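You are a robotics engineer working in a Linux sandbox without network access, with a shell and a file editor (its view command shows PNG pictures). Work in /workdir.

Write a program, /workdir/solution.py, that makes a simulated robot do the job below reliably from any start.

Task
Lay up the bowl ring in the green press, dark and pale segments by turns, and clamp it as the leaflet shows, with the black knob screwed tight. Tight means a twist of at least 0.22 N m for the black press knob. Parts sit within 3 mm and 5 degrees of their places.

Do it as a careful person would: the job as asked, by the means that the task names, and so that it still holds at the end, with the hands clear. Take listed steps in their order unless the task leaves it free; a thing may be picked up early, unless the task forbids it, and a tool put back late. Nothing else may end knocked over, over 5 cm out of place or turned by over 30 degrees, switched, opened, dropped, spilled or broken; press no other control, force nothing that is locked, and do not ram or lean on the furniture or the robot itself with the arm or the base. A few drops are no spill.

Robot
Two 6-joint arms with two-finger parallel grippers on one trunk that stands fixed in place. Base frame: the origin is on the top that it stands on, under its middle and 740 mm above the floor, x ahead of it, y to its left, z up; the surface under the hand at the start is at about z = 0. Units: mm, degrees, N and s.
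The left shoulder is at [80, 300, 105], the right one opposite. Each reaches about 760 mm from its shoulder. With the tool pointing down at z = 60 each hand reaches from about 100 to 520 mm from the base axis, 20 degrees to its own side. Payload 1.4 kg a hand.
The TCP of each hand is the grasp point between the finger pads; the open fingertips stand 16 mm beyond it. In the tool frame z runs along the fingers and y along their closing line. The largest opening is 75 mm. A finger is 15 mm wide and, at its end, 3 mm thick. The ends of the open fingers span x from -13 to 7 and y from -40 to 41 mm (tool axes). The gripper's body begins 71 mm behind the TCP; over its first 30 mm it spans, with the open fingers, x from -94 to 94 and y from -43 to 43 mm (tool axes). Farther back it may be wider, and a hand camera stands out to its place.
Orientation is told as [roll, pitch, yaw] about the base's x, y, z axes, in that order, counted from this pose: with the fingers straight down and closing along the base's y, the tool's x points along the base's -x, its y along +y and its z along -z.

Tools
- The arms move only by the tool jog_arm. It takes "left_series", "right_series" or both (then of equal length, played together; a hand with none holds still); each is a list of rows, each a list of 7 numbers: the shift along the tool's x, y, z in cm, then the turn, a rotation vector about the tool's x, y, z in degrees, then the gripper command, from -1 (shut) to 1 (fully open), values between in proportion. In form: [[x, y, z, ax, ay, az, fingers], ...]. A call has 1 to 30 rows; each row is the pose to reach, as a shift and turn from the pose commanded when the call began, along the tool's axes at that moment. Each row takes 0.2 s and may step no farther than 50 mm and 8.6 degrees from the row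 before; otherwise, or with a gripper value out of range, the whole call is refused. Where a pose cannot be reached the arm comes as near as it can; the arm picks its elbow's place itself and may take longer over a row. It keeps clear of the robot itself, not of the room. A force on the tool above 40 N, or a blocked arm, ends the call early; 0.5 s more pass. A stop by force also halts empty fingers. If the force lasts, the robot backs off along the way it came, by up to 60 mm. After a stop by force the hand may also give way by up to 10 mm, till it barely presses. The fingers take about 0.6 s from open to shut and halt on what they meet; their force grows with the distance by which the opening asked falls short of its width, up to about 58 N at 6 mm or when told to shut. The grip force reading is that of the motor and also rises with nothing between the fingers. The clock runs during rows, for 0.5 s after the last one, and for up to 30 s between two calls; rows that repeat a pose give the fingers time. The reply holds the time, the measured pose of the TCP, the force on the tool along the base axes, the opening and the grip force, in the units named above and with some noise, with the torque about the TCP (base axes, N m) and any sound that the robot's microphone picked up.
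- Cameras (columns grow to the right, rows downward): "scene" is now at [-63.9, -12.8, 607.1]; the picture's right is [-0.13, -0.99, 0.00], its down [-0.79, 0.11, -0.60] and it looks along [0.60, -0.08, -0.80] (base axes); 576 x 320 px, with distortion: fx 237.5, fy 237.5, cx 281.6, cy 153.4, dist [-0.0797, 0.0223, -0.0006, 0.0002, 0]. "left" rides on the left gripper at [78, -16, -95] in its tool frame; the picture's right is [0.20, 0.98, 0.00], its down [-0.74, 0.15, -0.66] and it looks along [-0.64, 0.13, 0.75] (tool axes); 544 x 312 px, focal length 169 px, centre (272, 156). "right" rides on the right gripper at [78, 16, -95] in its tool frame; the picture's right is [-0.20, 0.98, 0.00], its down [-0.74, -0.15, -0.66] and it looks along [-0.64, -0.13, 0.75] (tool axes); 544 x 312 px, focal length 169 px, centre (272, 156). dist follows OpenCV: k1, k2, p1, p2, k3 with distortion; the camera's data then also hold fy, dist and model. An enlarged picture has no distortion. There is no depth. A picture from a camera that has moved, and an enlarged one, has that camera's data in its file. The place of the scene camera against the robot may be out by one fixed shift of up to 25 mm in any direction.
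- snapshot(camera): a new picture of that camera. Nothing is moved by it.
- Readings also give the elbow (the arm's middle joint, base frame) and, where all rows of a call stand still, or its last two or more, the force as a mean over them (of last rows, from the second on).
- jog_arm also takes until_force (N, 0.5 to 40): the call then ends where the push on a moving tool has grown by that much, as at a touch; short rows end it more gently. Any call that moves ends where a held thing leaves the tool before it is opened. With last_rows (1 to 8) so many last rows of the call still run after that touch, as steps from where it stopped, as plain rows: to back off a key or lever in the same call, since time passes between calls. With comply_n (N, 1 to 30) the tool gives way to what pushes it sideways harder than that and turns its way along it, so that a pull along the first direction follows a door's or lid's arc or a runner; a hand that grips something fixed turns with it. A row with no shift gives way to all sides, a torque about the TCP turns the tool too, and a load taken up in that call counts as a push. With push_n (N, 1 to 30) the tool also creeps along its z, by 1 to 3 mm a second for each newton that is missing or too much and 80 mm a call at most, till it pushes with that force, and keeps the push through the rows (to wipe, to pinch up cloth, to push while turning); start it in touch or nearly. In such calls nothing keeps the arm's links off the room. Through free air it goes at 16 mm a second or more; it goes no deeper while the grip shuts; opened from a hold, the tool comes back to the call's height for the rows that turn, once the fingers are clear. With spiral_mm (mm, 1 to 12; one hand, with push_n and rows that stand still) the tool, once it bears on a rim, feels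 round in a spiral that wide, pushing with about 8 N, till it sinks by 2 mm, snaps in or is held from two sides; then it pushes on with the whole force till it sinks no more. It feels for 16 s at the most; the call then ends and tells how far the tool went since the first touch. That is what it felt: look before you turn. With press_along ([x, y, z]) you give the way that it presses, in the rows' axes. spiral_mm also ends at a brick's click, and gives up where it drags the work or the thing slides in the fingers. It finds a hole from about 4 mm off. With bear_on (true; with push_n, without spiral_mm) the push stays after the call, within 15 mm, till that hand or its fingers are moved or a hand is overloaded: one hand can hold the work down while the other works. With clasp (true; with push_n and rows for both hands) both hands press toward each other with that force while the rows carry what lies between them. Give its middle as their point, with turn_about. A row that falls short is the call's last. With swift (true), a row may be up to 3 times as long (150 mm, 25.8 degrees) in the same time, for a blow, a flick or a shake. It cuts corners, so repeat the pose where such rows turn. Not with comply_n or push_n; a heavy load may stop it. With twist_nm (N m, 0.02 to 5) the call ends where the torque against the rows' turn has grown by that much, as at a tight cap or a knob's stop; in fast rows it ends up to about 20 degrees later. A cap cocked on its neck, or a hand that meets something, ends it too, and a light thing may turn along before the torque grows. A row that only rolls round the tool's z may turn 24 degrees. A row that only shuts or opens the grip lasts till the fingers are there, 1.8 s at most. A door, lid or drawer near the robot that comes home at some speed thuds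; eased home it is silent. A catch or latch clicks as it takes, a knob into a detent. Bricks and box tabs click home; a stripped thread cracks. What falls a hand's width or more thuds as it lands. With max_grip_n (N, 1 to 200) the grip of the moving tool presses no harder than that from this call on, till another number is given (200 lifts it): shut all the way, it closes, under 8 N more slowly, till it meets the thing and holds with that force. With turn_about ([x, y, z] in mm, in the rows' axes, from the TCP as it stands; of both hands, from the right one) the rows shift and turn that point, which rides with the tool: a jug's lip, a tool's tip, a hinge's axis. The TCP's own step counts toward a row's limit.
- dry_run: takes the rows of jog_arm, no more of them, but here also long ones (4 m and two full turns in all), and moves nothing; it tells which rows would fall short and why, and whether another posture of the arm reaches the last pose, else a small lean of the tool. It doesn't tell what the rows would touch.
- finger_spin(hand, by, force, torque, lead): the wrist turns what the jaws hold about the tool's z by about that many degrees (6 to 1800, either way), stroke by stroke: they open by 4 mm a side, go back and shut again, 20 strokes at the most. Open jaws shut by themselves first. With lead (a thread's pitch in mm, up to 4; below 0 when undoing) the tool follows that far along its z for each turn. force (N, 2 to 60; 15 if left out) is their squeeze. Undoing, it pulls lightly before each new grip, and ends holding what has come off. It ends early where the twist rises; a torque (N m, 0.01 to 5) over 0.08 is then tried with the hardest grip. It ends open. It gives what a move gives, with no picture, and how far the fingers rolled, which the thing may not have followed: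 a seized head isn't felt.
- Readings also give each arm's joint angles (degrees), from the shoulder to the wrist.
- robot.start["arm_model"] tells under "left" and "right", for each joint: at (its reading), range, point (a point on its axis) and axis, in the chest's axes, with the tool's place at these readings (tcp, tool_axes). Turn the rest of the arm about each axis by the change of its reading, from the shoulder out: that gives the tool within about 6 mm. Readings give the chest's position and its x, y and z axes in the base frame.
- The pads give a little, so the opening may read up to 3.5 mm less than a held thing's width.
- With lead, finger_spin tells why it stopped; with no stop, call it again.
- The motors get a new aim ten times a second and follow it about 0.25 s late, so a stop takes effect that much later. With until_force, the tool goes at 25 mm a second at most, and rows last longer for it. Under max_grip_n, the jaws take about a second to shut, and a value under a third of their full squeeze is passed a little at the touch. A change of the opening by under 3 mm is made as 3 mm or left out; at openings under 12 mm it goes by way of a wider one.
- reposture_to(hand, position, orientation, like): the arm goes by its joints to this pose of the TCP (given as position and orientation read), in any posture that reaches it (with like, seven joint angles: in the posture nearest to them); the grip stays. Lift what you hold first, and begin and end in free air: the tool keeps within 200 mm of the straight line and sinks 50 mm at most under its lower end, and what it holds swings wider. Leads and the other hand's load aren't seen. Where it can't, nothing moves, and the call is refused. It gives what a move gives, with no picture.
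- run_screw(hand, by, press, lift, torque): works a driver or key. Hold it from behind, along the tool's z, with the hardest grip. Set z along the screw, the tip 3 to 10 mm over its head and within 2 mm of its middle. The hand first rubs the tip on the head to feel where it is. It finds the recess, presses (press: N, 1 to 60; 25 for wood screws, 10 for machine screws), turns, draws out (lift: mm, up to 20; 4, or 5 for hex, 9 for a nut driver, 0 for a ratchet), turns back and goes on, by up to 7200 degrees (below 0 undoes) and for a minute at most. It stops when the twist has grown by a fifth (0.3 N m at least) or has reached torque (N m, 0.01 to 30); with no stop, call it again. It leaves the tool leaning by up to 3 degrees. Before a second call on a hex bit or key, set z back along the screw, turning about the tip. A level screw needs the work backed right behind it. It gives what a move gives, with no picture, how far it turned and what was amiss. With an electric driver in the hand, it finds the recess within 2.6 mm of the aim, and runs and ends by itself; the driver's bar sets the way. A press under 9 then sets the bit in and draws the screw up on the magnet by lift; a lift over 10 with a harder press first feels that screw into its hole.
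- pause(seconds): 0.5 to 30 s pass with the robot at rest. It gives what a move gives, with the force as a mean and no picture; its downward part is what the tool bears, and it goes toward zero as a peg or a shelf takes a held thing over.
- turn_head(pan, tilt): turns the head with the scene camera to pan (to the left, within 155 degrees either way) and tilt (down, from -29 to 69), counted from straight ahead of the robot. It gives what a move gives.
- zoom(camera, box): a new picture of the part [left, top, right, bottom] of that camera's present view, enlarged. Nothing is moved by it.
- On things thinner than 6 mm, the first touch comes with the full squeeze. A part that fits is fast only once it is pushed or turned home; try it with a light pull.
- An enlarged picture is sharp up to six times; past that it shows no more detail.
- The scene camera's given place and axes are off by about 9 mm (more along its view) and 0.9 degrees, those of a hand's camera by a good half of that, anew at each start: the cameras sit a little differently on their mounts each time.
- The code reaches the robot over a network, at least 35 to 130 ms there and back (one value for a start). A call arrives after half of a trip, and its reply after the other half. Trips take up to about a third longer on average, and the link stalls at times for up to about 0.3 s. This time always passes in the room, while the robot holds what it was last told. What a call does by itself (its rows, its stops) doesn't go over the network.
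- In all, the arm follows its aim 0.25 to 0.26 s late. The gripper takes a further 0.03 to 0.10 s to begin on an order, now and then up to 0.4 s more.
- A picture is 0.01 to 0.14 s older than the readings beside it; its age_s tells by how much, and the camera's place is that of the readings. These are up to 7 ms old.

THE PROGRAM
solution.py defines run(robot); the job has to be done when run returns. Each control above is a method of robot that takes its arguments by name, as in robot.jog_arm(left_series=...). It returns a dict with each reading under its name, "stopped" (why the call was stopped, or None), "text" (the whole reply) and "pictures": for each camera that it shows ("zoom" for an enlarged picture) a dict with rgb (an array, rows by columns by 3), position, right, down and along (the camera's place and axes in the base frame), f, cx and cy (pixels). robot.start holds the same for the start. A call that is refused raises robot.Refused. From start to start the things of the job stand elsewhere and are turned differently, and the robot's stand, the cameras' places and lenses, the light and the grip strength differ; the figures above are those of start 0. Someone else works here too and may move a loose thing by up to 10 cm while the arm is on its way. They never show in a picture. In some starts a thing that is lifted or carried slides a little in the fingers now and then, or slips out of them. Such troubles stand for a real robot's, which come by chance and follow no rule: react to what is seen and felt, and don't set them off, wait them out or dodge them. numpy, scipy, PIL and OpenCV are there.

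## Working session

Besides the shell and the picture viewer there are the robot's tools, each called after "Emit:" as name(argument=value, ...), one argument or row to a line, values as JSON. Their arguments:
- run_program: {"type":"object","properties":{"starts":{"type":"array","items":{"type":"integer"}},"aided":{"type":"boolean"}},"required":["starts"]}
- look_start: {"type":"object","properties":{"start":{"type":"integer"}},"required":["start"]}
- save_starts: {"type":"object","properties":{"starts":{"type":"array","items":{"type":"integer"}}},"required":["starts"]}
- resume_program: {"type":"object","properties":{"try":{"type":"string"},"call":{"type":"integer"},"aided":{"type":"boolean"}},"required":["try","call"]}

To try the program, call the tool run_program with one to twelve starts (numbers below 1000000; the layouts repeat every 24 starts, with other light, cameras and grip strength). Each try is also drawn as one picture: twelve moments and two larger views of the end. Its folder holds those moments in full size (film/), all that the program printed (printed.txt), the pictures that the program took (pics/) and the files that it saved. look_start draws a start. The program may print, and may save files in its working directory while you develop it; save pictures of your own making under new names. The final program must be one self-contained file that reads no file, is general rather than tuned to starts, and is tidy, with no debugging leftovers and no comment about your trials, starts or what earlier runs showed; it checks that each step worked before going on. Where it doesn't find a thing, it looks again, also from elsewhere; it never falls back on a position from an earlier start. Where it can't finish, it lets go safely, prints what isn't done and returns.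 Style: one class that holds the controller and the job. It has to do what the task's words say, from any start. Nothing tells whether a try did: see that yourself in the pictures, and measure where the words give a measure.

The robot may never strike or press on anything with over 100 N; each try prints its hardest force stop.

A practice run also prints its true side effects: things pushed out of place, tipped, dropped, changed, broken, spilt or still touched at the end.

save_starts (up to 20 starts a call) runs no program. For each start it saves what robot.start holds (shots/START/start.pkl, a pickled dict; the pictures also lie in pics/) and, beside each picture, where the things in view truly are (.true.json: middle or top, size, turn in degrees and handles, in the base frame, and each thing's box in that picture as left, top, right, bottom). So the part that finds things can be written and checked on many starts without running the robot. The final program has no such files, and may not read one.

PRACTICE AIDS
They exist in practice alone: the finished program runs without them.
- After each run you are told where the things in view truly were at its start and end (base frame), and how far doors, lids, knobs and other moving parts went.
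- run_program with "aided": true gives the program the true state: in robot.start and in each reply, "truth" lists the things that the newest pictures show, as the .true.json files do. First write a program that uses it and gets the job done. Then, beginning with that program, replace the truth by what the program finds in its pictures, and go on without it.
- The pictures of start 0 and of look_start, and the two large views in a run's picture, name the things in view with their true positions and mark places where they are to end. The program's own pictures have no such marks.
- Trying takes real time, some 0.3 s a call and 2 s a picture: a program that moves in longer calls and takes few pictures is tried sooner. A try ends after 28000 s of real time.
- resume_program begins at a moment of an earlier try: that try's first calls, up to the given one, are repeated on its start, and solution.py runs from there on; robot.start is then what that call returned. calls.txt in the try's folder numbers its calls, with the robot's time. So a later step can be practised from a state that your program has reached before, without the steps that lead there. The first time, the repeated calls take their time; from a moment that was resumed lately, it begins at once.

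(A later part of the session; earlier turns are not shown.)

```bash
cd /workdir && cat src/70_job.py
```

```text
    # --------------------------------------------------------------------------------- handling

    def _candidates(self, kind):
        """The likeliest loose parts of a kind, no more than are still wanted."""
        parts = [part for part in self.loose if part.kind == kind]
        return sorted(parts, key=lambda part: -part.merit)[:self._missing(kind)]

    def _look_at(self, arm, point, radius, kind):
        """Renew the loose parts round a point with a hand's camera, if the arm can get a view of it."""
        for distance in (230, 300, 380):
            choices = np.array(self._viewpoints(arm, point, distance, 30))
            if len(choices):
                slant = tilt(unit((self._tool(arm, choices) @ arm.mount)[:, :3, 3] - point))
                arm.grip = 75.0
                self._travel(arm, choices[np.argmin(slant + 0.3 * abs(choices - arm.joints).max(1))], hold=4)
                self._inspect(arm, point, radius, kind)
                return

    def _look_round(self, point, kind):
        """Renew the loose parts in a wide circle round a point, with the hand that is handiest for it."""
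        arm = min(self.arms, key=lambda arm: norm(SHOULDER[arm.side] - point) - 150 * (arm is self.main))
        self._calibrate(arm)
        self._look_at(arm, point, 130, kind)

    def _doubt(self, part):
        """Forget a part that is not as it seemed."""
        self.loose = [other for other in self.loose if other is not part]
        self.doubted.append(part)

    def _find(self, kind):
        """Loose parts of a kind. If none is known, look with the scene camera and then with the hands.

        In the first round the scene camera is not believed about spots where it was wrong before.
        """
        for offset, doubted in ((0, self.doubted), (-35, [])):
            if not self._candidates(kind):
                self._survey()
                self.loose = [part for part in self.loose if not any(
                    part.kind == other.kind == kind and norm((part.T - other.T)[:3, 3]) < 20 for other in doubted)]
            patches = [self.board[:3, 3] + [x + offset, y + offset, 20]
                       for x in (-140, 90) for y in (-340, -110, 110, 340)]
            for patch in sorted(patches, key=lambda patch: -abs(patch[1])):
                if not self._candidates(kind):
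                    self._look_round(patch, kind)
        if not self._candidates(kind):
            raise RuntimeError(f'no {NAMES[kind]} was found')
        return self._candidates(kind)

    def _approach(self, parts, places):
        """Choose one of the parts and a grip and bring the hand over it. The plan rests on a look from there."""
        kind, watcher = parts[0].kind, None
        for looks in range(5):
            plan = self._plan(parts, places, looks)
            if plan is None:
                self._doubt(parts[0])
                self._look_round(parts[0].T[:3, 3], kind)
                raise InterruptedError(f'no way to take the {NAMES[kind]} as it was seen')
            arm, spot = plan.arm, plan.part.T[:3, 3]
            if len(arm.sightings) < 4:
                self._calibrate(arm)
                return self._approach(parts, places)
            hover = self._raised(arm, plan.tool, 30, back=25)
            if arm is watcher and abs(hover - arm.joints).max() < 12 * looks ** 2:
                return plan
            arm.grip = 75.0
            self._travel(arm, hover, hold=3)
            if plan.part.seen and self._in_press(spot):  # measured against the press already
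                self._sight_press(arm, self._press_view(arm))
                return plan
            arm.fix = np.eye(4)
            self._inspect(arm, spot, SOLIDS[kind].radius + 30, kind)
            parts = [part for part in self.loose if part.kind == kind and part.seen and norm(part.T[:3, 3] - spot) < 35]
            if not parts:
                self._doubt(plan.part)
                self.tried.append((plan.tool, 30))
                self._look_at(arm, spot, 130, kind)
                raise InterruptedError(f'the {NAMES[kind]} is not where it was')
            watcher = arm
        raise InterruptedError(f'no steady view of the {NAMES[kind]}')

    def _take(self, plan):
        """Pinch a part as planned and lift it."""
        arm, tip = plan.arm, shift(TIP * Z)
        before = self._raised(arm, plan.tool, 6, back=20)
        arm.grip = min(75.0, plan.opening)
        self.tried.append((plan.tool, 14))
        self._travel(arm, before, hold=1)
        self._settle(arm, self._tool(arm, before), tip, (3, 6, 3), tries=3)
        self._glide(arm, plan.tool, hold=1)
        self._settle(arm, plan.tool, tip, (1.6, 1.6, 2), tries=6)
        miss = difference(plan.tool @ tip, self._tool(arm) @ tip)
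        print('  take', plan.part.kind, plan.width, miss)  # dbg
        self.loose = [part for part in self.loose if part is not plan.part]
        if norm(miss[:2]) < 4 and -4 < miss[2] < 7:
            self._set_grip(arm, 0, rows=4)
        if abs(arm.opening - plan.width + 1.5) > 4.5 or arm.grip:
            print('  opening', arm.opening)  # dbg
            self._let_go(arm, plan.opening)
            self._look_at(arm, plan.part.T[:3, 3], 130, plan.part.kind)
            raise InterruptedError(f'the fingers missed the {NAMES[plan.part.kind]}')
        off = difference(inv(self._tool(arm)) @ plan.tool @ plan.held, plan.held) * [1, 0, 1, 0, 1, 0]
        arm.load = Record(kind=plan.part.kind, T=plan.part.T, width=arm.opening, held=nudged(plan.held, off))
        if plan.part.kind == 'plate' and self.plate_rest is None:
            self.plate_rest = plan.part.T
        self._glide(arm, shift(30 * Z) @ self._tool(arm))
        self._check_load(arm)

    @staticmethod
    def _check_load(arm):
        if arm.opening < arm.load.width - 6:
            raise InterruptedError(f'the {NAMES[arm.load.kind]} slipped out of the fingers')

    def _let_go(self, arm, opening):
        """Take the strain off, open the fingers and draw them away."""
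        arm.load = None
        self._steer(arm, [arm.joints])
        self._set_grip(arm, opening)
        tool = self._tool(arm)
        if abs(tool[2, 1]) > 0.5:  # one finger lies under the part
            self._glide(arm, shift(-25 * unit(tool[:3, 2] * [1, 1, 0]) - 2 * Z) @ tool)
        self._glide(arm, shift(22 * Z) @ self._tool(arm) @ shift(-8 * Z))

    def _sight_load(self, arm):
        """Measure how the part sits in the fingers. Returns its pose as the camera has it."""
        self._check_load(arm)
        load = arm.load
        middle = (self._tool(arm) @ load.held)[:3, 3]
        rings = [self._around(middle + up * Z, SOLIDS[load.kind].radius + 4) for up in (-10, 10)]
        view = self._hand_view(arm, np.vstack(rings))
        tool = self._tool(arm)
        fit = fit_held(view, load.kind, tool, load.held)
        print('  load', load.kind, round(fit.support, 2), fit.count, difference(inv(tool) @ fit.T, load.held))  # dbg
        if fit.support < 0.4:
            raise InterruptedError(f'the {NAMES[load.kind]} does not sit in the fingers as it should')
        load.held = inv(tool) @ fit.T
        return inv(view.T) @ fit.T

    def _press_view(self, arm):
        centre = self.press[:3, 3]
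        outline = self._around(centre + PRESS_FLOOR * Z, PRESS_RADIUS)
        return self._hand_view(arm, np.vstack([outline, centre + (STUD_TOP + 8) * Z]))

    def _sight_both(self, arm):
        """Measure the load and the press from one stand of the hand, so that its own errors cancel."""
        in_camera = self._sight_load(arm)
        view = self._press_view(arm)
        view.blockers.append((OPAQUE[arm.load.kind], view.T @ in_camera))
        before, count = view.T, len(arm.sightings)  # dbg
        self._sight_press(arm, view)
        print('  press', len(arm.sightings) > count, difference(view.T, before))  # dbg
        arm.load.held = nudged(arm.mount, arm.model[6:12]) @ in_camera

    def _set_down(self, arm):
        """Put the load on a free spot of the board, after a look at that spot."""
        load, looked_at = arm.load, None

        def choose():
            return self._plan_rest(arm, load, load.held[None], [load.width], np.zeros(1), arm.joints[5:])

        for _ in range(4):
            rest = choose()
            if not rest:
                raise RuntimeError(f'there is no room to set the {NAMES[load.kind]} down')
            _, tool, final, _ = rest
            if looked_at is not None and norm(final[:3, 3] - looked_at) < 25:
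                break
            self._travel(arm, self._raised(arm, tool, 55), hold=3)
            self._check_load(arm)
            looked_at = final[:3, 3]
            self._inspect(arm, looked_at, SOLIDS[load.kind].radius + 50, None)
        with suppress(InterruptedError):
            self._sight_load(arm)
        _, tool, final, _ = choose() or rest
        self._travel(arm, self._raised(arm, tool, 18))
        self._glide(arm, shift(3 * Z) @ tool, hold=1)
        self._lean(arm, min(self._tool(arm)[2, 3] - tool[2, 3], 8) + 8)
        print('  down', difference(tool, self._tool(arm)), round(tilt(-tool[:3, 2])))  # dbg
        self._check_load(arm)
        if self._tool(arm)[2, 3] > tool[2, 3] + 11:
            raise InterruptedError('something lies in the way')
        self._let_go(arm, load.width + (11 if abs(tool[2, 1]) > 0.5 else 16))
        self.loose.append(Record(kind=load.kind, T=final, merit=GOOD_MERIT[load.kind], seen=False))
        self.transfers += 1

    def _lean(self, arm, depth, aside=np.zeros(3)):
        """Aim the load so much lower by the shoulder, and aside by the wrist. What it meets holds it back softly."""
        J = jacobian(lambda q: self._tool(arm, q) @ arm.load.held, arm.joints)[[0, 1, 5], 3:]
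        change = np.r_[0, 0, 0, solve(J.T @ J + 0.05 * np.eye(3), J.T @ aside)] + self._dip(arm, self._tool(arm), depth)
        lead = self._friction(arm, arm.joints) * np.sign(change) * ramp(abs(change), 0.1, 0.25)
        self._steer(arm, [arm.joints + change + lead], hold=1)

    def _goal(self, arm, place):
        """The tool's pose that has the load at a place, as it now sits in the fingers."""
        kind, held = arm.load.kind, arm.load.held
        tools = self._tools_at(kind, place, held)
        joints = self._joints_for(arm, tools)
        costs = self._place_costs(arm, kind, tools) + abs(joints[:, 5] - arm.joints[5]) / 100
        index, _ = self._cheapest(costs, lambda i: 0 if self._room(arm, tools[i], arm.load.width + 6) > -1 else np.inf)
        if index is None:
            raise InterruptedError(f'the {NAMES[kind]} cannot go to its place in this grip')
        return tools[index]

    def _slide_in(self, arm, place, miss):
        """Slide the segment in the hand till it drops into the trough: outward from the low inner step,
        inward from the higher rim. `miss` tells how far it is out, aside and up from its place."""
        push, turns = 4, 0
        self._lean(arm, min(miss()[2], 11) + 2.5)
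        while turns < 2 and miss()[2] < 7:
            out, aside, up = miss()
            self._lean(arm, up + 2, place[:3, :2] @ [push - out, -aside])
            print('    after', miss(), push)  # dbg
            up = miss()[2]
            if push > 0 and up < 1.4:
                return
            if push < 0:
                push = 4 if push < -14 or up < 3.5 else push - 5
            elif push > 13 or up > 4.2 and not turns:
                push, turns = -5, turns + 1
            else:
                push += 5

    def _seat(self, arm, place):
        """Seat the segment in the hand in the press's trough.

        It comes down just inside its place. Between neighbours it first comes in from outside, like a wedge.
        """
        outward, load = place[:3, 0], arm.load
        between = any(norm((part.T - place)[:2, 3]) < 55 for part in self.placed + self.loose)

        def miss():
            return difference(self._tool(arm) @ load.held, goal @ load.held)[:3] @ place[:3, :3]

        for allowed in (1.4, 1.4, 2.2):
            self._travel(arm, self._raised(arm, shift(18 * between * outward) @ self._goal(arm, place), 32), hold=4)
            self._sight_both(arm)
            goal = self._goal(arm, place)
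            joints = self._joints_for(arm, shift(2 * Z - 0.6 * outward) @ goal) + self._dip(arm, goal, -6)
            inside = self._tool(arm, joints)
            if between:
                self._settle(arm, shift(18 * outward + 24 * Z) @ inside, load.held, (2.5, 8, 2), tries=3)
                self._glide(arm, shift(18 * outward) @ inside, hold=1)
                self._settle(arm, shift(18 * outward) @ inside, load.held, (1.5, 1.5, 1.2), tries=4)
            if not between or miss()[2] < 13:
                self._glide(arm, inside, hold=1)
                self._settle(arm, inside, load.held, (0.8 if between else 0.6, 2, 1), tries=4 if between else 6)
                print('    inside', miss())  # dbg
                self._slide_in(arm, place, miss)
            self._check_load(arm)
            if miss()[2] < allowed:
                break
            self._glide(arm, shift(30 * Z) @ self._tool(arm))
        else:
            self.ring_checked = False
            raise InterruptedError('the segment does not go down into the trough')
        self._let_go(arm, 32)
        self._note_placed(load.kind, place)
        self.ring_checked = bool(self._missing(load.kind))

    def _note_placed(self, kind, place):
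        self.placed.append(Record(kind=kind, T=place))
        self.transfers, self.tried = 0, []

    def _ring_views(self):
        """Pictures of the ring from three sides."""
        arm, target, views, been = self.main, self.press[:3, 3] + PRESS_FLOOR * Z, [], [Z]
        arm.grip = 75.0
        choices = np.array(self._viewpoints(arm, target, 220, 25) + self._viewpoints(arm, target, 280, 25))
        sides = (self._tool(arm, choices) @ arm.mount)[:, :3, 3] - target
        for _ in range(3):
            novelty = norm(unit(sides)[:, None] - been, axis=2).min(1).clip(0, 0.75)
            best = np.argmax(novelty - abs(choices - arm.joints).max(1) / 1000 - norm(sides, axis=1) / 600)
            been.append(unit(sides[best]))
            self._travel(arm, choices[best], hold=4)
            view = self._press_view(arm)
            if self._sight_press(arm, view):
                view.blockers += [(PRESS, self.press)] + [(SEGMENT, part.T) for part in self.placed]
                views.append(view)
        print('  views', len(views), np.array(been[1:]).ravel())  # dbg
        if len(views) < 2:
            raise InterruptedError('the ring could not be made out')
        return views

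    def _review(self):
        """Look the ring over. Segments that do not sit in the trough count as loose again."""
        views, seated = self._ring_views(), []
        self.ring_checked = True
        if len(self.placed) == 10 and not self._candidates('plate'):  # a lost plate may have slid down the stud
            place = self._places('plate')[0]
            hub = fit_pose(views, OPAQUE['plate'], place, [2, 2, 2, 1, 1, 1], [6, 3, 2.5, 2.5])
            if hub.support > 0.65 and norm(difference(hub.T, place)[:3]) < 2:
                self._note_placed('plate', place)
                return
        for part in self.placed:
            others = [Record(**vars(view) | {'blockers': [b for b in view.blockers if b[1] is not part.T]})
                      for view in views]
            fit = fit_pose(others, SEGMENT, part.T, [2, 2, 2, 6, 6, 4], [6, 3, 2.5, 2.5])
            error = difference(fit.T, part.T)
            print('  review', part.kind, round(fit.support, 2), fit.count, error[:3] @ part.T[:3, :3], error[3:] @ part.T[:3, :3])  # dbg
            if fit.support > 0.6 and norm(error[:2]) < 2.8 and error[2] < 1.3 and norm(error[3:]) < 3.5:
                seated.append(part)
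            else:
                print('  FLAGGED')  # dbg
                self.loose.append(Record(kind=part.kind, T=fit.T, merit=2, seen=fit.support > 0.6))
        self.placed = seated

    def _find_stud(self, arm, place):
        """Set the hole of the part in the hand on the stud's tip. Returns the pose in which it is to end.

        The joints have more play than the hole has round the tip, so the last word is the camera's.
        """
        load, top = arm.load, self._stack_height()
        self._travel(arm, self._raised(arm, shift((STUD_TOP + 8 - top) * Z) @ self._goal(arm, place), 12), hold=4)
        self._sight_both(arm)
        seat = self._goal(arm, place) @ load.held
        mouth = inv(seat) @ shift([*place[:2, 3], top])

        def miss():
            return (self._tool(arm) @ load.held @ mouth)[:3, 3] - [*place[:2, 3], STUD_TOP]

        self._glide(arm, shift((STUD_TOP + 8 - top) * Z) @ seat @ inv(load.held), hold=1)
        for aside in np.vstack([[0, 0], [0, 0], polygon(1.4, 4), polygon(2.4, 6, 30)]):
            for _ in range(4):
                above = shift([*aside, STUD_TOP + 4 - top]) @ seat @ inv(load.held)
                self._settle(arm, above, load.held @ mouth, (0.4, 2, 5), tries=5)
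                before = miss()  # dbg
                self._sight_both(arm)
                print('    aimed', aside, before, miss())  # dbg
                if norm(miss()[:2] - aside) < 0.7:
                    break
            self._lean(arm, miss()[2] + 7)
            print('    leaned', miss())  # dbg
            if miss()[2] < -2.5:
                return seat
            self._lean(arm, -4)
        raise InterruptedError(f'the {NAMES[load.kind]} did not find the stud')

    def _thread(self, arm, place):
        """Slide the plate or the collar in the hand down the stud."""
        load, seat = arm.load, self._find_stud(arm, place)
        for depth in (1, 6, 12):
            self._glide(arm, shift(-depth * Z) @ seat @ inv(load.held), hold=1)
            self._lean(arm, 5)
            self._check_load(arm)
            print('    lowered', difference(self._tool(arm) @ load.held, seat))  # dbg
            if (self._tool(arm) @ load.held)[2, 3] < seat[2, 3] + 6:
                break
        else:
            self._glide(arm, shift((STUD_TOP + 8 - self._stack_height()) * Z) @ seat @ inv(load.held))
            raise InterruptedError(f'the {NAMES[load.kind]} does not slide down the stud')
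        self._let_go(arm, load.width + 16)
        self._note_placed(load.kind, place)
        self._glide(arm, shift(25 * Z) @ self._tool(arm))

    def _swing(self, arm, height, way):
        """The joint angles that swing the hand round the stud, clockwise for way 1, in steps of
        7.5 degrees and as far as they go. The knob in its grip is at the given height."""
        knob = self._tool(arm) @ arm.load.held
        yaws = np.degrees(np.arctan2(knob[1, 0], knob[0, 0])) - way * 7.5 * np.arange(33)
        knobs = shift([*self.press[:2, 3], height]) @ turn(np.outer(yaws, Z))
        joints = self._joints_for(arm, knobs @ inv(arm.load.held))
        return joints[:1 + np.cumprod(leeway(joints[1:]) > -1).sum()]

    def _stroke(self, arm, height):
        """Turn the knob in the fingers as far as the wrist goes, or till it is tight. Returns the angle.

        The twist is read at rest, between short moves.
        """
        path, start = self._swing(arm, height, 1)[1:], self._tool(arm)
        while len(path) and arm.twist < TIGHTENING:
            steps = 6 if arm.twist < 0.17 else 2
            self._follow(arm, path[:steps])
            path = path[steps:]
        return (30 - difference(self._tool(arm), start)[5]) % 360 - 30

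    def _screw(self, arm, place):
        """Screw down the knob, which the hand holds on the stud's tip, stroke by stroke."""
        load, travel, turned = arm.load, THREAD_TOP - self._stack_height(), 0
        load.held = load.held @ turn(np.degrees(np.arctan2(-load.held[1, 0], load.held[1, 1])) * Z)
        for _ in range(70):
            height = place[2, 3] + max(0, travel - THREAD_PITCH * turned / 360)
            try:
                turned += self._stroke(arm, height - (3 if turned < 400 else 1))
                print('    stroke', round(turned), arm.twist, arm.joints, arm.opening, self.robot.t)  # dbg
                if arm.twist >= TIGHTENING:
                    break
                self._set_grip(arm, 68)
                load.held = pose(DOWN, [-6, 0, 1])
                back = self._swing(arm, height, -1)
                self._follow(arm, back[:1 + (len(back) - 1) // 8 * 8], hold=1)  # its six lobes repeat every 8 steps
                self._set_grip(arm, 0, rows=2)
            except (InterruptedError, self.robot.Refused) as trouble:
                print(f'Turning on: {trouble}.')
                self._get_in_step(arm)
            self._check_load(arm)
        tight = arm.twist >= TIGHTENING
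        self._let_go(arm, 68)
        self._glide(arm, shift(25 * Z) @ self._tool(arm))
        if not tight or turned < 0.7 * 360 * travel / THREAD_PITCH:
            raise RuntimeError('the knob did not screw down tight')
        self._note_placed('knob', place)

    def _empty_hand(self, arm):
        """Set down what a hand still holds, or look for what it has lost."""
        if arm.load:
            self._get_in_step(arm)
            self._set_grip(arm, 0)
            if arm.opening > arm.load.width - 6:
                self._glide(arm, shift(30 * Z) @ self._tool(arm))
                self._set_down(arm)
            else:
                self._let_go(arm, 20)
                self.ring_checked = not (self.placed and self._missing('plate'))
                self._survey()

    def _lower_load(self, arm):
        """The last resort: lower what a hand still holds onto what lies under it, and let go."""
        if arm.load:
            self._get_in_step(arm)
            T = self._tool(arm) @ arm.load.held
            self._glide(arm, shift((self._ground(T[:3, 3]) - lowest(SOLIDS[arm.load.kind], T)) * Z) @ self._tool(arm))
            self._let_go(arm, arm.load.width + 16)

    def mark(self, label):  # dbg
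        pass  # dbg
  # dbg
    def _step(self, kind):
        """Bring one part of a kind to its place, or into a better position for that."""
        for arm in self.arms:
            self._empty_hand(arm)
        if self.main is None:
            self._find_board()
            self._balance_colours()
            self.main = min(self.arms, key=lambda arm: norm(SHOULDER[arm.side][:2] - self.press[:2, 3]))
            self._survey()
        self._calibrate(self.main)
        strays = [part for part in self._candidates(kind) if self._in_press(part.T[:3, 3], SOLIDS[kind].radius - 10)]
        if self.ring_checked:
            plan = self._approach(self._find(kind), self._places(kind))
        elif strays:
            plan = self._approach(strays, [])  # what has fallen onto the ring has to go before that is looked over
        else:
            self._review()
            return
        print(kind, plan.arm.side, plan.part.T[:3, 3].round(), 'direct' if plan.place is not None else 'transfer', round(plan.cost, 1), round(tilt(-plan.tool[:3, 2])), getattr(self.robot, 't', 0))  # dbg
        self._take(plan)
        if plan.place is None:
            self._set_down(plan.arm)
        elif SOLIDS[kind] is SEGMENT:
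            self._seat(plan.arm, plan.place)
        elif kind == 'knob':
            self._find_stud(plan.arm, plan.place)
            self.mark('onknob')  # dbg
            self._screw(plan.arm, plan.place)
        else:
            self._thread(plan.arm, plan.place)

    def _assemble(self):
        """Bring the parts to their places in the leaflet's order."""
        for _ in range(60):
            kind = next(filter(self._missing, SOLIDS), None)
            if kind is None:
                return
            try:
                self.mark(kind)  # dbg
                self._step(kind)
            except (InterruptedError, self.robot.Refused) as trouble:
                print(f'Starting this step afresh: {trouble}.')
        raise RuntimeError('too many steps went amiss')

    def do(self):
        """Do the job, leave both hands empty and clear, and tell what is not done."""
        try:
            self._assemble()
        except Exception as trouble:  # whatever it was, the hands have to let go and get clear
            print(f'Giving up: {trouble}.')
            __import__('traceback').print_exc(file=__import__('sys').stdout)  # dbg
        for arm in self.arms:
            for step in (self._empty_hand, self._lower_load, self._park):
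                with suppress(Exception):
                    step(arm)
        undone = [f'{self._missing(kind)} x {NAMES[kind]}' for kind in SOLIDS if self._missing(kind)]
        print('Not done: ' + ', '.join(undone) + '.' if undone else 'The ring is laid up and clamped.')


def run(robot):
    BowlRingJob(robot).do()
```

```bash
cd /workdir && cat src/50_class.py
```

```text
# ---------------------------------------------------------------------------------------- the job

FRICTION = np.array([0.4, 1.0, 0.95, 0.8, 0.85, 0.65])  # by how much each joint trails its aim, at 300 mm reach
SAG = np.array([0, 0.2, 0.12, 0, 0, 0])
PLATE_SAG = np.array([0, 0.12, 0.12, 1, 1, 1])  # for each mm that a degree of the joint lowers the plate
# A flick of the aim by more than so many times the friction moves a resting joint by a share of the excess.
FLICK_THRESHOLD, FLICK_SHARE = np.array([3, 1.85, 1.8, 1.5, 1.45, 1.8]), np.array([0.6, 0.6, 0.55, 0.35, 0.35, 0.35])
SHOULDER_JOINT = np.eye(6)[1]
AIM_BEYOND = 1.4  # how far past the end of its range a joint may be aimed
TIGHTENING = 0.58  # N m as read: the 0.22 asked for, the wrist's friction and a margin
# Uncertainty of an arm's model: joint zeros, the camera on its mount, the base in the world, sag.
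MODEL_SPREAD = np.array([2.5] * 6 + [3] * 3 + [0.5] * 3 + [20] * 2 + [0.5] * 2)


class BowlRingJob:
    """The controller of both arms and the job. A step that has to start afresh raises
    InterruptedError; one that cannot be done raises RuntimeError."""

    def __init__(self, robot):
        self.robot = robot
        self.lenses = robot.start['pictures']
        self.white = {name: white_point(picture['rgb']) for name, picture in self.lenses.items()}
        self.arms = [self._new_arm(side) for side in SHOULDER]
        self.main = self.board = self.press = self.head = None
        self.loose = []  # parts that lie about: kind, T, seen (by a hand camera)
        self.placed = []  # parts in the press: kind, T
        self.doubted = []  # parts that were not as they seemed
        self.plate_rest = None  # where the plate lay at first, on its two strips
        self.transfers = 0  # how often a part was rearranged since the last one was placed
        self.tried = []  # the grips tried since then, and within how many mm and degrees another is like each
        self.ring_checked = True  # whether the segments in the press were seen to sit well

    def _new_arm(self, side):
        reading = self.robot.start
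        tool = self._read_pose(side, reading)
        arm = Record(side=side, mount=inv(tool) @ camera_pose(self.lenses[side]), model=np.zeros(len(MODEL_SPREAD)),
                     sightings=[], fix=np.eye(4), grip=75.0, load=None, in_step=False, parked=False,
                     stiction=np.zeros((2, 6)))
        self._read(arm, reading)
        arm.aim = arm.joints
        return arm

    # ------------------------------------------------------------------------- where an arm is

    @staticmethod
    def _read_pose(side, reading):
        attitude = Rotation.from_euler('xyz', reading[side + '_orientation'], degrees=True)
        return pose(attitude.as_matrix() @ DOWN, reading[side + '_position'])

    def _read(self, arm, reading):
        """Take the joint angles from a reply, sharpened by the finer reading of the tool's position."""
        joints = mirrored(arm.side, np.delete(reading[arm.side + '_joint angles'], 2))
        J = jacobian(lambda q: forward(arm.side, q), joints)
        miss = difference(self._read_pose(arm.side, reading), forward(arm.side, joints))
        arm.joints = joints + solve(J.T @ J + np.eye(6), J.T @ miss)
        arm.opening, arm.elbow = reading[arm.side + '_opening'], np.array(reading[arm.side + '_elbow'])
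        arm.twist = reading[arm.side + '_wrist_torque'][2]

    @staticmethod
    def _joint_errors(joints, model):
        """How far the true joint angles are from the read ones: their zeros, and sag under the arm's weight."""
        upper, fore = np.sin(np.radians(np.cumsum(joints[..., 1:3], -1))).T
        return model[:6] + np.multiply.outer(model[14] * (upper.T + 0.6 * fore.T), np.eye(6)[1]) \
            + np.multiply.outer(model[15] * fore.T, np.eye(6)[2])

    def _model_tool(self, arm, joints, model):
        return shift([*model[12:14], 0]) @ forward(arm.side, joints + self._joint_errors(joints, model))

    def _model_camera(self, arm, joints, model):
        return self._model_tool(arm, joints, model) @ nudged(arm.mount, model[6:12])

    def _tool(self, arm, joints=None):
        """The tool's pose in the world."""
        return arm.fix @ self._model_tool(arm, arm.joints if joints is None else joints, arm.model)

    def _joints_for(self, arm, T):
        true = inverse(arm.side, inv(arm.fix @ shift([*arm.model[12:14], 0])) @ T)
        return true - self._joint_errors(true - arm.model[:6], arm.model)

    def _learn(self, arm, camera, covariance):
        """Add a sighting of where the hand's camera truly is, and fit the arm's model to all of them."""
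        J = jacobian(lambda q: self._model_camera(arm, q, arm.model), arm.joints)
        weight = inv(covariance + 0.15 ** 2 * J @ J.T)  # each joint has some play
        arm.sightings.append((arm.joints, camera, weight))
        joints, cameras, weights = map(np.array, zip(*arm.sightings))
        for _ in range(3):
            J = jacobian(lambda model: self._model_camera(arm, joints, model), arm.model)
            miss = difference(cameras, self._model_camera(arm, joints, arm.model))[..., None]
            trust = 1 / (1 + miss.mT @ weights @ miss / 20 * (len(joints) > 3))
            weighted = trust * J.mT @ weights
            arm.model = arm.model + solve((weighted @ J).sum(0) + np.diag(MODEL_SPREAD ** -2),
                                          (weighted @ miss).sum(0)[:, 0] - arm.model / MODEL_SPREAD ** 2)
        arm.fix = camera @ inv(self._model_camera(arm, arm.joints, arm.model))

    # ----------------------------------------------------------------------------------- moving

    def _command(self, control, **arguments):
        """Call a control that moves an arm. After a stop, the commanded poses of both arms are in doubt."""
        reply = control(**arguments)
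        for arm in self.arms:
            self._read(arm, reply)
        if reply['stopped'] or 'out of reach' in reply['text']:
            for arm in self.arms:
                arm.aim, arm.in_step = arm.joints, False
            raise InterruptedError(f'a move {reply["stopped"] or "fell short"}')

    def _send(self, arm, aims):
        """Aim the joints at these angles, one row each."""
        arm.parked = False
        for first in range(0, len(aims), 30):
            chunk = in_range(aims[first:first + 30], AIM_BEYOND)
            steps = inv(forward(arm.side, arm.aim)) @ forward(arm.side, chunk)
            rows = np.c_[steps[:, :3, 3] / 10, turn_vector(steps), np.full(len(chunk), arm.grip / 37.5 - 1)]
            self._command(self.robot.jog_arm, **{arm.side + '_series': rows.tolist()})
            arm.aim = chunk[-1]

    @staticmethod
    def _row_lengths(arm, aims):
        """The steps from aim to aim, as shares of the longest that a row may make."""
        poses = forward(arm.side, in_range(aims, AIM_BEYOND))
        steps = difference(poses[1:], poses[:-1])
        return np.maximum(norm(steps[:, :3], axis=1) / 46, norm(steps[:, 3:], axis=1) / 8.25)

    def _steer(self, arm, aims, hold=0):
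        """Aim the joints at these angles in turn, with rows put in between where a step is too long."""
        rows = [arm.aim]
        if arm.load and arm.load.kind == 'plate':  # the other parts weigh next to nothing
            aims = aims + PLATE_SAG * jacobian(lambda q: forward(arm.side, q) @ arm.load.held, np.array(aims))[:, 2]
        for aim in aims:
            between = np.array([rows[-1], aim])
            while self._row_lengths(arm, between).max() > 1:
                between = np.linspace(rows[-1], aim, len(between) + 1)
            rows += list(between[1:])
        self._send(arm, rows[1:] + rows[-1:] * hold)

    @staticmethod
    def _friction(arm, joints):
        """The shoulder's friction grows with the load on it."""
        reach = norm(forward(arm.side, joints)[:2, 3] - SHOULDER[arm.side][:2])
        return FRICTION + SHOULDER_JOINT * (reach / 300 - 1)

    def _follow(self, arm, path, hold=0):
        """Lead the joints through these angles, aiming ahead of each by its friction."""
        aims, reached, way = [], arm.joints, np.zeros(6)
        for joints in path:
            moves = abs(joints - reached) > 0.25
            way, reached = np.where(moves, np.sign(joints - reached), way), np.where(moves, joints, reached)
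            aims.append(reached + self._friction(arm, reached) * way - SAG)
        self._steer(arm, aims, hold)

    def _get_in_step(self, arm):
        """Set an arm's commanded pose anew, where it stands, if that is in doubt."""
        for _ in range(3):
            if not arm.in_step:
                aim = in_range(arm.joints, -1)
                T = forward(arm.side, aim)
                attitude = Rotation.from_matrix(T[:3, :3] @ DOWN).as_euler('xyz', degrees=True)
                with suppress(self.robot.Refused, InterruptedError):
                    self._command(self.robot.reposture_to, hand=arm.side, position=T[:3, 3].tolist(),
                                  orientation=attitude.tolist(), like=np.insert(mirrored(arm.side, aim), 2, 0).tolist())
                    arm.aim, arm.in_step = aim, True

    def _settle(self, arm, goal, point, tolerance, tries=6):
        """Bring a point of the tool to where a pose of the tool has it, within (level, height, yaw).

        Friction leaves the joints a few tenths of a degree off; short flicks of the aim take that up.
        """
        weight = 1 / np.array([tolerance[0], tolerance[0], tolerance[1], 1.5, 1.5, tolerance[2]]) ** 2
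        for _ in range(tries):
            before, error = arm.joints, difference(goal @ point, self._tool(arm) @ point)
            if (np.array([norm(error[:2]), abs(error[2]), abs(error[5])]) < tolerance).all() and norm(error[3:5]) < 1.8:
                return True
            J = jacobian(lambda q: self._tool(arm, q) @ point, before)
            step = solve(J.T * weight @ J + 0.05 * np.eye(6), J.T * weight @ error)
            if abs(step).max() > 1.6:
                self._follow(arm, [before + step], hold=1)
                continue
            if abs(step[[0, 2]]).max() < 0.7:  # the wrist moves more finely than the base and the elbow
                step = solve(J.T * weight @ J + np.diag([1e4, 4, 1e4, 0.3, 0.3, 0.3]), J.T * weight @ error)
            ways = (step > 0).astype(int), np.arange(6)
            threshold = FLICK_THRESHOLD * self._friction(arm, before) + arm.stiction[ways]
            flick = np.where(abs(step) > 0.05, np.sign(step) * threshold + step / FLICK_SHARE - SAG, 0)
            flick /= max(1, 1.05 * self._row_lengths(arm, [before, before + flick])[0])
            self._steer(arm, [before, before + flick, before])
            lack = (step - (arm.joints - before)) * np.sign(step) * (abs(step) > 0.1)
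            arm.stiction[ways] += 0.5 * (lack > 0.75 * abs(step)) - 0.3 * (lack < -0.15 - 0.5 * abs(step))
            arm.stiction = arm.stiction.clip(-0.6, 2.5)
        return False

    def _raised(self, arm, T, height, back=0):
        """The joint angles for a pose drawn back along the fingers and lifted. Where the wrist cannot
        keep the tool's attitude up there, the shoulder makes up the rest."""
        step = height * Z - back * T[:3, 2]
        for share in (1, 0.5, 0.25, 0):
            joints = self._joints_for(arm, shift(share * step) @ T)
            if leeway(joints) > 0:
                break
        joints = in_range(joints)
        reached = self._tool(arm, joints)
        return joints + self._dip(arm, reached, reached[2, 3] - T[2, 3] - step[2])

    @staticmethod
    def _dip(arm, T, depth):
        """The change of the joints that lowers the tool from a pose by the shoulder alone."""
        return np.degrees(depth / (norm(T[:2, 3] - SHOULDER[arm.side][:2]) - 20)) * SHOULDER_JOINT

    def _glide(self, arm, goal, hold=0):
        """Move the tool in a straight line."""
        here = self._tool(arm)
        step = difference(goal, here)
        count = int(max(norm(step[:3]) / 10, norm(step[3:]) / 6)) + 1
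        ends = arm.joints, self._raised(arm, shift(-20 * Z) @ goal, 20)
        share = np.arange(1, count + 1)[:, None] / count
        path = self._joints_for(arm, nudged(here, share * step))
        self._follow(arm, np.where(leeway(path)[:, None] > -0.5, path, ends[0] + share * (ends[1] - ends[0])), hold)

    def _set_grip(self, arm, opening, rows=3):
        arm.grip = float(np.clip(opening, 0, 75))
        self._steer(arm, [arm.joints], hold=rows - 1)

    def _obstacles(self):
        return [(BOARD, self.board), (PRESS, self.press)] + [(SOLIDS[p.kind], p.T) for p in self.loose + self.placed]

    def _room(self, arm, tool, opening, load=None, ignore=None):
        """How far the gripper at a pose, with a (solid, pose in the tool) as its load, is from all else."""
        hand = [(FINGER, tool @ finger) for finger in finger_poses(opening)] + [(BODY[arm.side], tool)]
        hand += [(load[0], tool @ load[1])] if load else []
        points = np.vstack([moved(T, solid.points[::1 + len(solid.points) // 350]) for solid, T in hand])
        things = [thing for thing in self._obstacles() if ignore is None or thing[1] is not ignore.T]
        stud = self.press[:3, 3] + np.outer([STUD_TOP - 4, STUD_TOP - 20], Z)
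        return min(points[:, 2].min(), distance_to(things, points), distance_to(hand, stud) - STUD_RADIUS,
                   self._room_behind(points), norm(points[:, :2], axis=1).min() - MAST_RADIUS,
                   norm(points[:, :2] - SHOULDER[arm.side][:2] * [1, -1], axis=1).min() - SHOULDER_RADIUS)

    def _room_behind(self, points):
        """The leaflet and other people's things stand behind the board; no part of the hand goes there."""
        local = moved(inv(self.board), points)
        return (BOARD_SIZE[0] / 2 + 42 + 0.2 * local[:, 2] - local[:, 0]).min()

    def _travel(self, arm, goal, hold=0):
        """Go to these joint angles through free air, the shoulder lifting the hand over what is in the way."""
        for other in self.arms:
            if other is not arm:
                self._park(other)
        self._get_in_step(arm)
        if arm.parked:
            self._steer(arm, [folded(np.clip(goal[0], -45, 45))])
        arm.stiction[:] = 0
        load = arm.load and (SOLIDS[arm.load.kind], arm.load.held)

        def room(joints):
            return self._room(arm, self._tool(arm, joints), max(arm.opening, arm.grip), load)

        ends = self._tool(arm, np.linspace(arm.joints, goal, 9))
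        steps = difference(ends[1:], ends[:-1])
        count = int(np.maximum(norm(steps[:, :3], axis=1) / 40, norm(steps[:, 3:], axis=1) / 7.5).sum()) + 1
        share = np.linspace(0, 1, count + 1)
        wanted = np.minimum(22, min(room(arm.joints), room(goal)) - 1 + 5 * np.minimum(share, 1 - share) * count)
        inward = np.outer(np.sin(np.pi * share), [0, -1, 1.2, 0, 0, 0])
        for tuck in (0, 8, 16):
            path = arm.joints + np.outer(share, goal - arm.joints) + tuck * inward
< truncated lines 262-294 >
...iddle + half]).astype(int).tolist()
        return self.robot.zoom(camera=camera, box=box)['pictures']['zoom']

    def _scene_view(self, points):
        picture = self._zoom('scene', self.head.fix @ self.head.T, points)
        view = make_view(picture, self.head.fix @ camera_pose(picture), self.white['scene'])
        for arm in self.arms:
            chain = np.array([SHOULDER[arm.side] * [1, 1, 0], SHOULDER[arm.side], arm.elbow,
                              *moved(self._tool(arm), np.array([WRIST, -30 * Z]))])
            links = [(ends[:, None] + cylinder(40, -40, 40, 15, 8)).reshape(-1, 3)
                     for ends in np.stack([chain[:-1], chain[1:]], 1)]
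            view.free &= 1 - fill(np.zeros_like(view.free), [project(view, link) for link in links])
        return view

    def _hand_view(self, arm, points):
        """A picture of these points from the hand's camera, with its fingers masked."""
        mount = nudged(arm.mount, arm.model[6:12])
        picture = self._zoom(arm.side, self._tool(arm) @ mount, points)
        arm.joints = inverse(arm.side, camera_pose(picture) @ inv(arm.mount))
        view = make_view(picture, self._tool(arm) @ mount, self.white[arm.side])
        view.mount = mount
        view.blockers = [(FINGER, self._tool(arm) @ finger) for finger in finger_poses(arm.opening)]
        width = int(view.f / 45) * 2 + 1
        view.free = 1 - cv2.dilate(silhouette(view, view.blockers), np.ones((width, width), np.uint8))
        return view

    @staticmethod
    def _around(middle, radius):
        return middle + np.c_[polygon(radius, 12), np.zeros(12)]

    def _turn_head(self, pan, tilt):
        self.robot.turn_head(pan=float(pan), tilt=float(tilt))
        self.robot.pause(seconds=0.5)
        picture = self.robot.snapshot(camera='scene')['pictures']['scene']
        self.head = Record(T=camera_pose(picture), fix=np.eye(4))

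    def _find_board(self):
        """Find the press and its board with the scene camera, and level that camera on the board."""
        for arm in self.arms:
            self._park(arm)
        for pan in (0, -30, 30):
            self._turn_head(pan, 52)
            view = self._scene_view(self._around(np.array([380, 0, 0]), 900))
            green, points = from_above(view, colour_map(view, 'press'), (380, 0), (700, 1500), 4, PRESS_FLOOR)
            disc = cv2.getStructuringElement(cv2.MORPH_ELLIPSE, (45, 45)).astype(np.float32)
            cover = cv2.filter2D(green, -1, disc / disc.sum())
            if cover.max() > 0.7:
                press = points[cover > cover.max() - 0.03].mean(0)
                toward = press - self.head.T[:3, 3]
                self._turn_head(np.degrees(np.arctan2(toward[1], toward[0])), 52)
                if self._level_on_board(press * [1, 1, 0]):
                    return
        raise RuntimeError('the press and its board were not found')

    def _level_on_board(self, press):
        view = self._scene_view(press + np.array([[x, y, 0] for x in (-230, 280) for y in (-430, 430)]))
        blue, points = from_above(view, colour_map(view, 'board'), press, (700, 1100), 3, BOARD_TOP)
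        mask = cv2.morphologyEx((blue > 0.5).astype(np.uint8), cv2.MORPH_OPEN, np.ones((3, 3), np.uint8))
        count, labels = cv2.connectedComponents(cv2.morphologyEx(mask, cv2.MORPH_CLOSE, np.ones((7, 7), np.uint8)))
        if count < 2:
            return False
        largest = labels == np.bincount(labels[labels > 0]).argmax()
        middle, size, angle = cv2.minAreaRect(points[largest, :2].astype(np.float32))
        guess = shift([*middle, 0]) @ turn(((angle + 90 * (size[0] > size[1]) + 90) % 180 - 90) * Z)
        spread = [20, 20, 20, 1.5, 1.5, 3]
        fit = fit_pose(view, BOARD, guess, spread, [20, 10, 4], colour_map(view, 'board'))
        fit = fit_pose(view, BOARD, guess, spread, [3, 2.5], start=fit.T)
        if fit.support < 0.5:
            return False
        self.board = shift(fit.T[:3, 3] * [1, 1, 0]) @ turn(turn_vector(fit.T)[2] * Z)
        self.head.fix = self.board @ inv(fit.T)
        press = moved(self.head.fix, press[None])[0] * [1, 1, 0]
        view = self._scene_view(self._around(press + 40 * Z, 150))
        fits = [self._fit_press(view, shift(press) @ turn(yaw * Z), [15, 15, 2, 0.3, 0.3, 6], 30)
                for yaw in (0, -12, 12)]
        fit = max(fits, key=lambda result: result.support)
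        self.press = shift(fit.T[:3, 3] * [1, 1, 0]) @ turn(turn_vector(fit.T)[2] * Z)
        return fit.support > 0.4

    def _balance_colours(self):
        """Take each camera's white from the bare table round the board, as it showed at the start."""
        for name, picture in self.lenses.items():
            view = make_view(picture, camera_pose(picture), 0)
            pixels = np.stack(np.meshgrid(*map(np.arange, view.size)), -1)
            local = moved(inv(self.board), point_at(view, pixels, 0))[..., :2]
            beyond = (abs(local) - BOARD_SIZE / 2).max(-1)
            bare = (beyond > 45) & (beyond < 220) & (local[..., 0] < BOARD_SIZE[0] / 2 + 50) & (view.grey > 80)
            if bare.sum() > 500:
                self.white[name] = white_point(picture['rgb'], bare)

    def _fit_press(self, view, guess, spread, error):
        """Fit the press to a picture in which it may be off by `error` mm: its green outline, then its edges.

        Once the ring is laid and hides much of the press, the edges of what lies in it count too.
        """
        mm = view.f / norm(guess[:3, 3] - view.T[:3, 3])
        laid = self.ring_checked and not self._missing('pale') and not self._missing('dark')
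        contents = [(OPAQUE[part.kind], part.T) for part in self.placed]
        if laid:
            press = make_press([moved(inv(self.press) @ T, piece) for solid, T in contents for piece in solid.pieces])
        else:
            press, view = PRESS, Record(**vars(view) | {'blockers': view.blockers + contents})
        searches = [search * mm for search in (40, 20, 8, 3) if 4 * laid < search < 2 * error]
        start = fit_pose(view, PRESS_BASE, guess, spread, searches, colour_map(view, 'press')).T
        return fit_pose(view, press, guess, spread, [max(3, 3 * mm), max(3, 1.5 * mm), 2.5, 2.5], start=start)

    def _sight_press(self, arm, view, error=4):
        """Correct the arm and the view by where the press shows. Tells whether it showed well enough."""
        fit = self._fit_press(view, self.press, [error] * 3 + [min(3, error / 4)] * 3, error)
        if fit.support < 0.45 or fit.count < 60:
            return False
        correction = self.press @ inv(fit.T)
        lever = np.eye(6)
        lever[:3, 3:] = np.radians(np.cross(np.eye(3), view.T[:3, 3] - fit.T[:3, 3])).T
        view.T = correction @ view.T
        view.blockers = [(solid, correction @ T) for solid, T in view.blockers]
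        self._learn(arm, view.T, 4 * lever @ inv(fit.information) @ lever.T)
        return True

    def _viewpoints(self, arm, target, distance, margin):
        """The joint angles from which the hand's camera has a point in plain view, the most upright first."""
        ray = unit(arm.mount[:3, 2] - 0.2 * arm.mount[:3, 1])
        attitudes = np.array([lean @ spin @ pose(DOWN)
                              for lean in leanings([15, 30, 45], 8) for spin in spins(360, 30)])
        tools = shift(target) @ attitudes @ shift(-arm.mount[:3, 3] - distance * ray)
        joints = self._joints_for(arm, tools)
        steep = tilt(-attitudes[:, :3, :3] @ ray)
        return [joints[i] for i in np.flatnonzero((leeway(joints) > 2) & (steep < 62))
                if self._room(arm, tools[i], 75) > margin]

    def _calibrate(self, arm):
        """Look at the press from several sides, which tells the errors of the arm and its camera."""
        target = self.press[:3, 3] + PRESS_FLOOR * Z
        for _ in range(10):
            if len(arm.sightings) >= (6 if arm is self.main else 4):
                return
            first = not arm.sightings
            for distance in (300, 360, 420) if first else (215, 270, 330, 400):
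                choices = np.array(self._viewpoints(arm, target, distance, 35 if first else 25))
                if len(choices) > 8:
                    break
            been = np.array([sighting[0] for sighting in arm.sightings] + [arm.joints])
            novelty = norm((choices[:, None] - been) * [1, 1, 1, 1, 1.5, 0.5], axis=2).min(1)
            effort = 0.1 * abs(choices - arm.joints).max(1) + first * abs(choices[:, 5])
            arm.grip = 75.0
            self._travel(arm, choices[np.argmax(np.minimum(novelty, 45) - effort)], hold=4)
            error = 50 if first else 20 if len(arm.sightings) < 3 else 10
            self._sight_press(arm, self._hand_view(arm, self._around(target, PRESS_RADIUS + 1.3 * error)), error)
        raise RuntimeError(f'the {arm.side} hand could not make out the press')

    def _in_press(self, point, margin=0):
        return norm(point[:2] - self.press[:2, 3]) < PRESS_RADIUS + margin

    def _ground(self, point):
        """The height of the table, the board or the press under a point."""
        if self._in_press(point):
            return PRESS_FLOOR + STEP_HEIGHT
        return BOARD_TOP * (abs(moved(inv(self.board), point[None])[0, :2]) < BOARD_SIZE / 2).all()

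    def _missing(self, kind):
        return (5 if SOLIDS[kind] is SEGMENT else 1) - sum(part.kind == kind for part in self.placed)

    @staticmethod
    def _cover(view, part, width):
        """Leave the pixels of a known part, and some round them, out of the search."""
        outline = silhouette(view, [(OPAQUE[part.kind], part.T)])
        view.free &= 1 - cv2.dilate(outline, np.ones((width, width), np.uint8))

    @staticmethod
    def _shows(view, part):
        """Whether a part should be well in view, if it is where it is thought to be."""
        outline = silhouette(view, [(SOLIDS[part.kind], part.T)])
        pixel = project(view, part.T[None, :3, 3])[0]
        return (abs(pixel - view.size / 2) < view.size * 0.4).all() and view.free[outline > 0].mean() > 0.7

    def _spots(self, view, kind, middle, size):
        """For each patch of a kind's colour that nothing explains yet, yield the points at which such a
        part may lie: on the ground and, at the press, on what lies in that."""
        blur, least = {'plate': (30, 0.7), 'collar': (5, 0.55)}.get(kind, (7, 0.55))
        _, points = from_above(view, view.grey, middle, np.add(size, 4 * blur), 2, 24)
        local = moved(inv(self.board), points)[..., :2]
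        allowed = (abs(points - middle)[..., :2] < np.array(size) / 2).all(-1)
        allowed &= local[..., 0] < BOARD_SIZE[0] / 2 + 35  # behind that, the leaflet has pictures of the parts
        if kind == 'plate':
            allowed &= (abs(local) < BOARD_SIZE / 2 - 20).all(-1)
        for _ in range(8):
            cover = from_above(view, colour_map(view, kind) * view.free, middle, np.add(size, 4 * blur), 2, 24)[0]
            cover = cv2.GaussianBlur(cover, (0, 0), blur / 2) * allowed
            if cover.max() < least:
                return
            peak = points.reshape(-1, 3)[cover.argmax()]
            spot = points[(cover > 0.93 * cover.max()) & (norm(points - peak, axis=2) < 3 * blur)].mean(0)
            allowed &= norm(points - spot, axis=2) > 3 * blur
            heights = np.array([[self._ground(spot)], [min(self._stack_height(), PRESS_FLOOR + 30)]])
            low, high = point_at(view, project(view, spot[None]), heights + {'plate': 18, 'collar': 6}.get(kind, 12))
            yield [low, high] if self.placed and self._in_press(high, 2 * blur) else [low]

    def _top_up(self, T):
        """A segment's pose with z toward its top, which looks like its underside: the top is the upper
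        face or, where it has toppled off the board, the one that looks away from there."""
        local = moved(inv(self.board), T[None, :3, 3])[0, :2]
        edge = np.argmax(abs(local) - BOARD_SIZE / 2)
        return T if T[:3, 2] @ (Z + np.sign(local[edge]) * self.board[:3, edge]) > 0 else T @ turn(180 * X)

    def _search(self, view, middle, size, kinds, close):
        """Renew the list of loose parts in a patch of the table. `close` is true for a hand's view."""
        def note(kind, fit):
            T = self._top_up(fit.T) if SOLIDS[kind] is SEGMENT else fit.T
            self.loose = [part for part in self.loose if part.kind != kind or norm(part.T[:3, 3] - T[:3, 3]) > 16]
            self.loose.append(Record(kind=kind, T=T, merit=fit.merit, seen=close))
            self._cover(view, self.loose[-1], 3)

        press = [(PRESS, self.press)] + [(OPAQUE[part.kind], part.T) for part in self.placed]
        view.blockers += [(BOARD, self.board @ shift(-Z))] + (press if self._in_press(middle) else [])
        colour_map(view, 'plate')[silhouette(view, press) > 0] = 0.5  # against these it has no colour of its own
        due = [part for part in self.loose if part.kind in kinds and self._shows(view, part)
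               and (abs(part.T[:2, 3] - middle[:2]) < np.array(size) / 2).all()]
        self.loose = [part for part in self.loose if not any(part is other for other in due)]
        for part in [part for part in self.placed if self._missing(part.kind)] + self.loose:
            self._cover(view, part, 7)
        for part in due:
            if part.seen or part.kind not in ('collar', 'knob'):  # from afar, their attitudes are in doubt
                fit = refit(view, part.kind, part.T)
                if fit.merit > GOOD_MERIT[part.kind] + 0.1:
                    note(part.kind, fit)
        for kind in filter(self._missing, kinds):
            for points in self._spots(view, kind, middle, size):
                fit = max((best_pose(view, kind, point) for point in points), key=lambda fit: fit.merit)
                if fit.merit > GOOD_MERIT[kind] - 0.15 and fit.overlap > 0.4:
                    note(kind, fit)

    def _survey(self):
        """Find the loose parts with the scene camera, both arms out of its way."""
        for arm in self.arms:
            self._park(arm)
        self.loose = []
        size = np.array([245, 460])
        for x, y in np.ndindex(2, 2):
            middle = self.board[:3, 3] + [(x - 0.5) * size[0] - 30, (y - 0.5) * size[1], 0]
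            corners = middle + np.array([[u, v, 20] for u in (-1, 1) for v in (-1, 1)]) * [*(size / 2 + 45), 1]
            self._search(self._scene_view(corners), middle, size + 10, SOLIDS, close=False)

    def _inspect(self, arm, middle, radius, kind):
        """Renew the loose parts round a point from where the hand now is."""
        view = self._hand_view(arm, self._around(middle, radius + 15))
        if arm.load:
            self._cover(view, Record(kind=arm.load.kind, T=self._tool(arm) @ arm.load.held), 25)
        kinds = [other for other in SOLIDS if other != 'plate' or kind == 'plate']
        self._search(view, middle, (2 * radius,) * 2, kinds, close=True)
```

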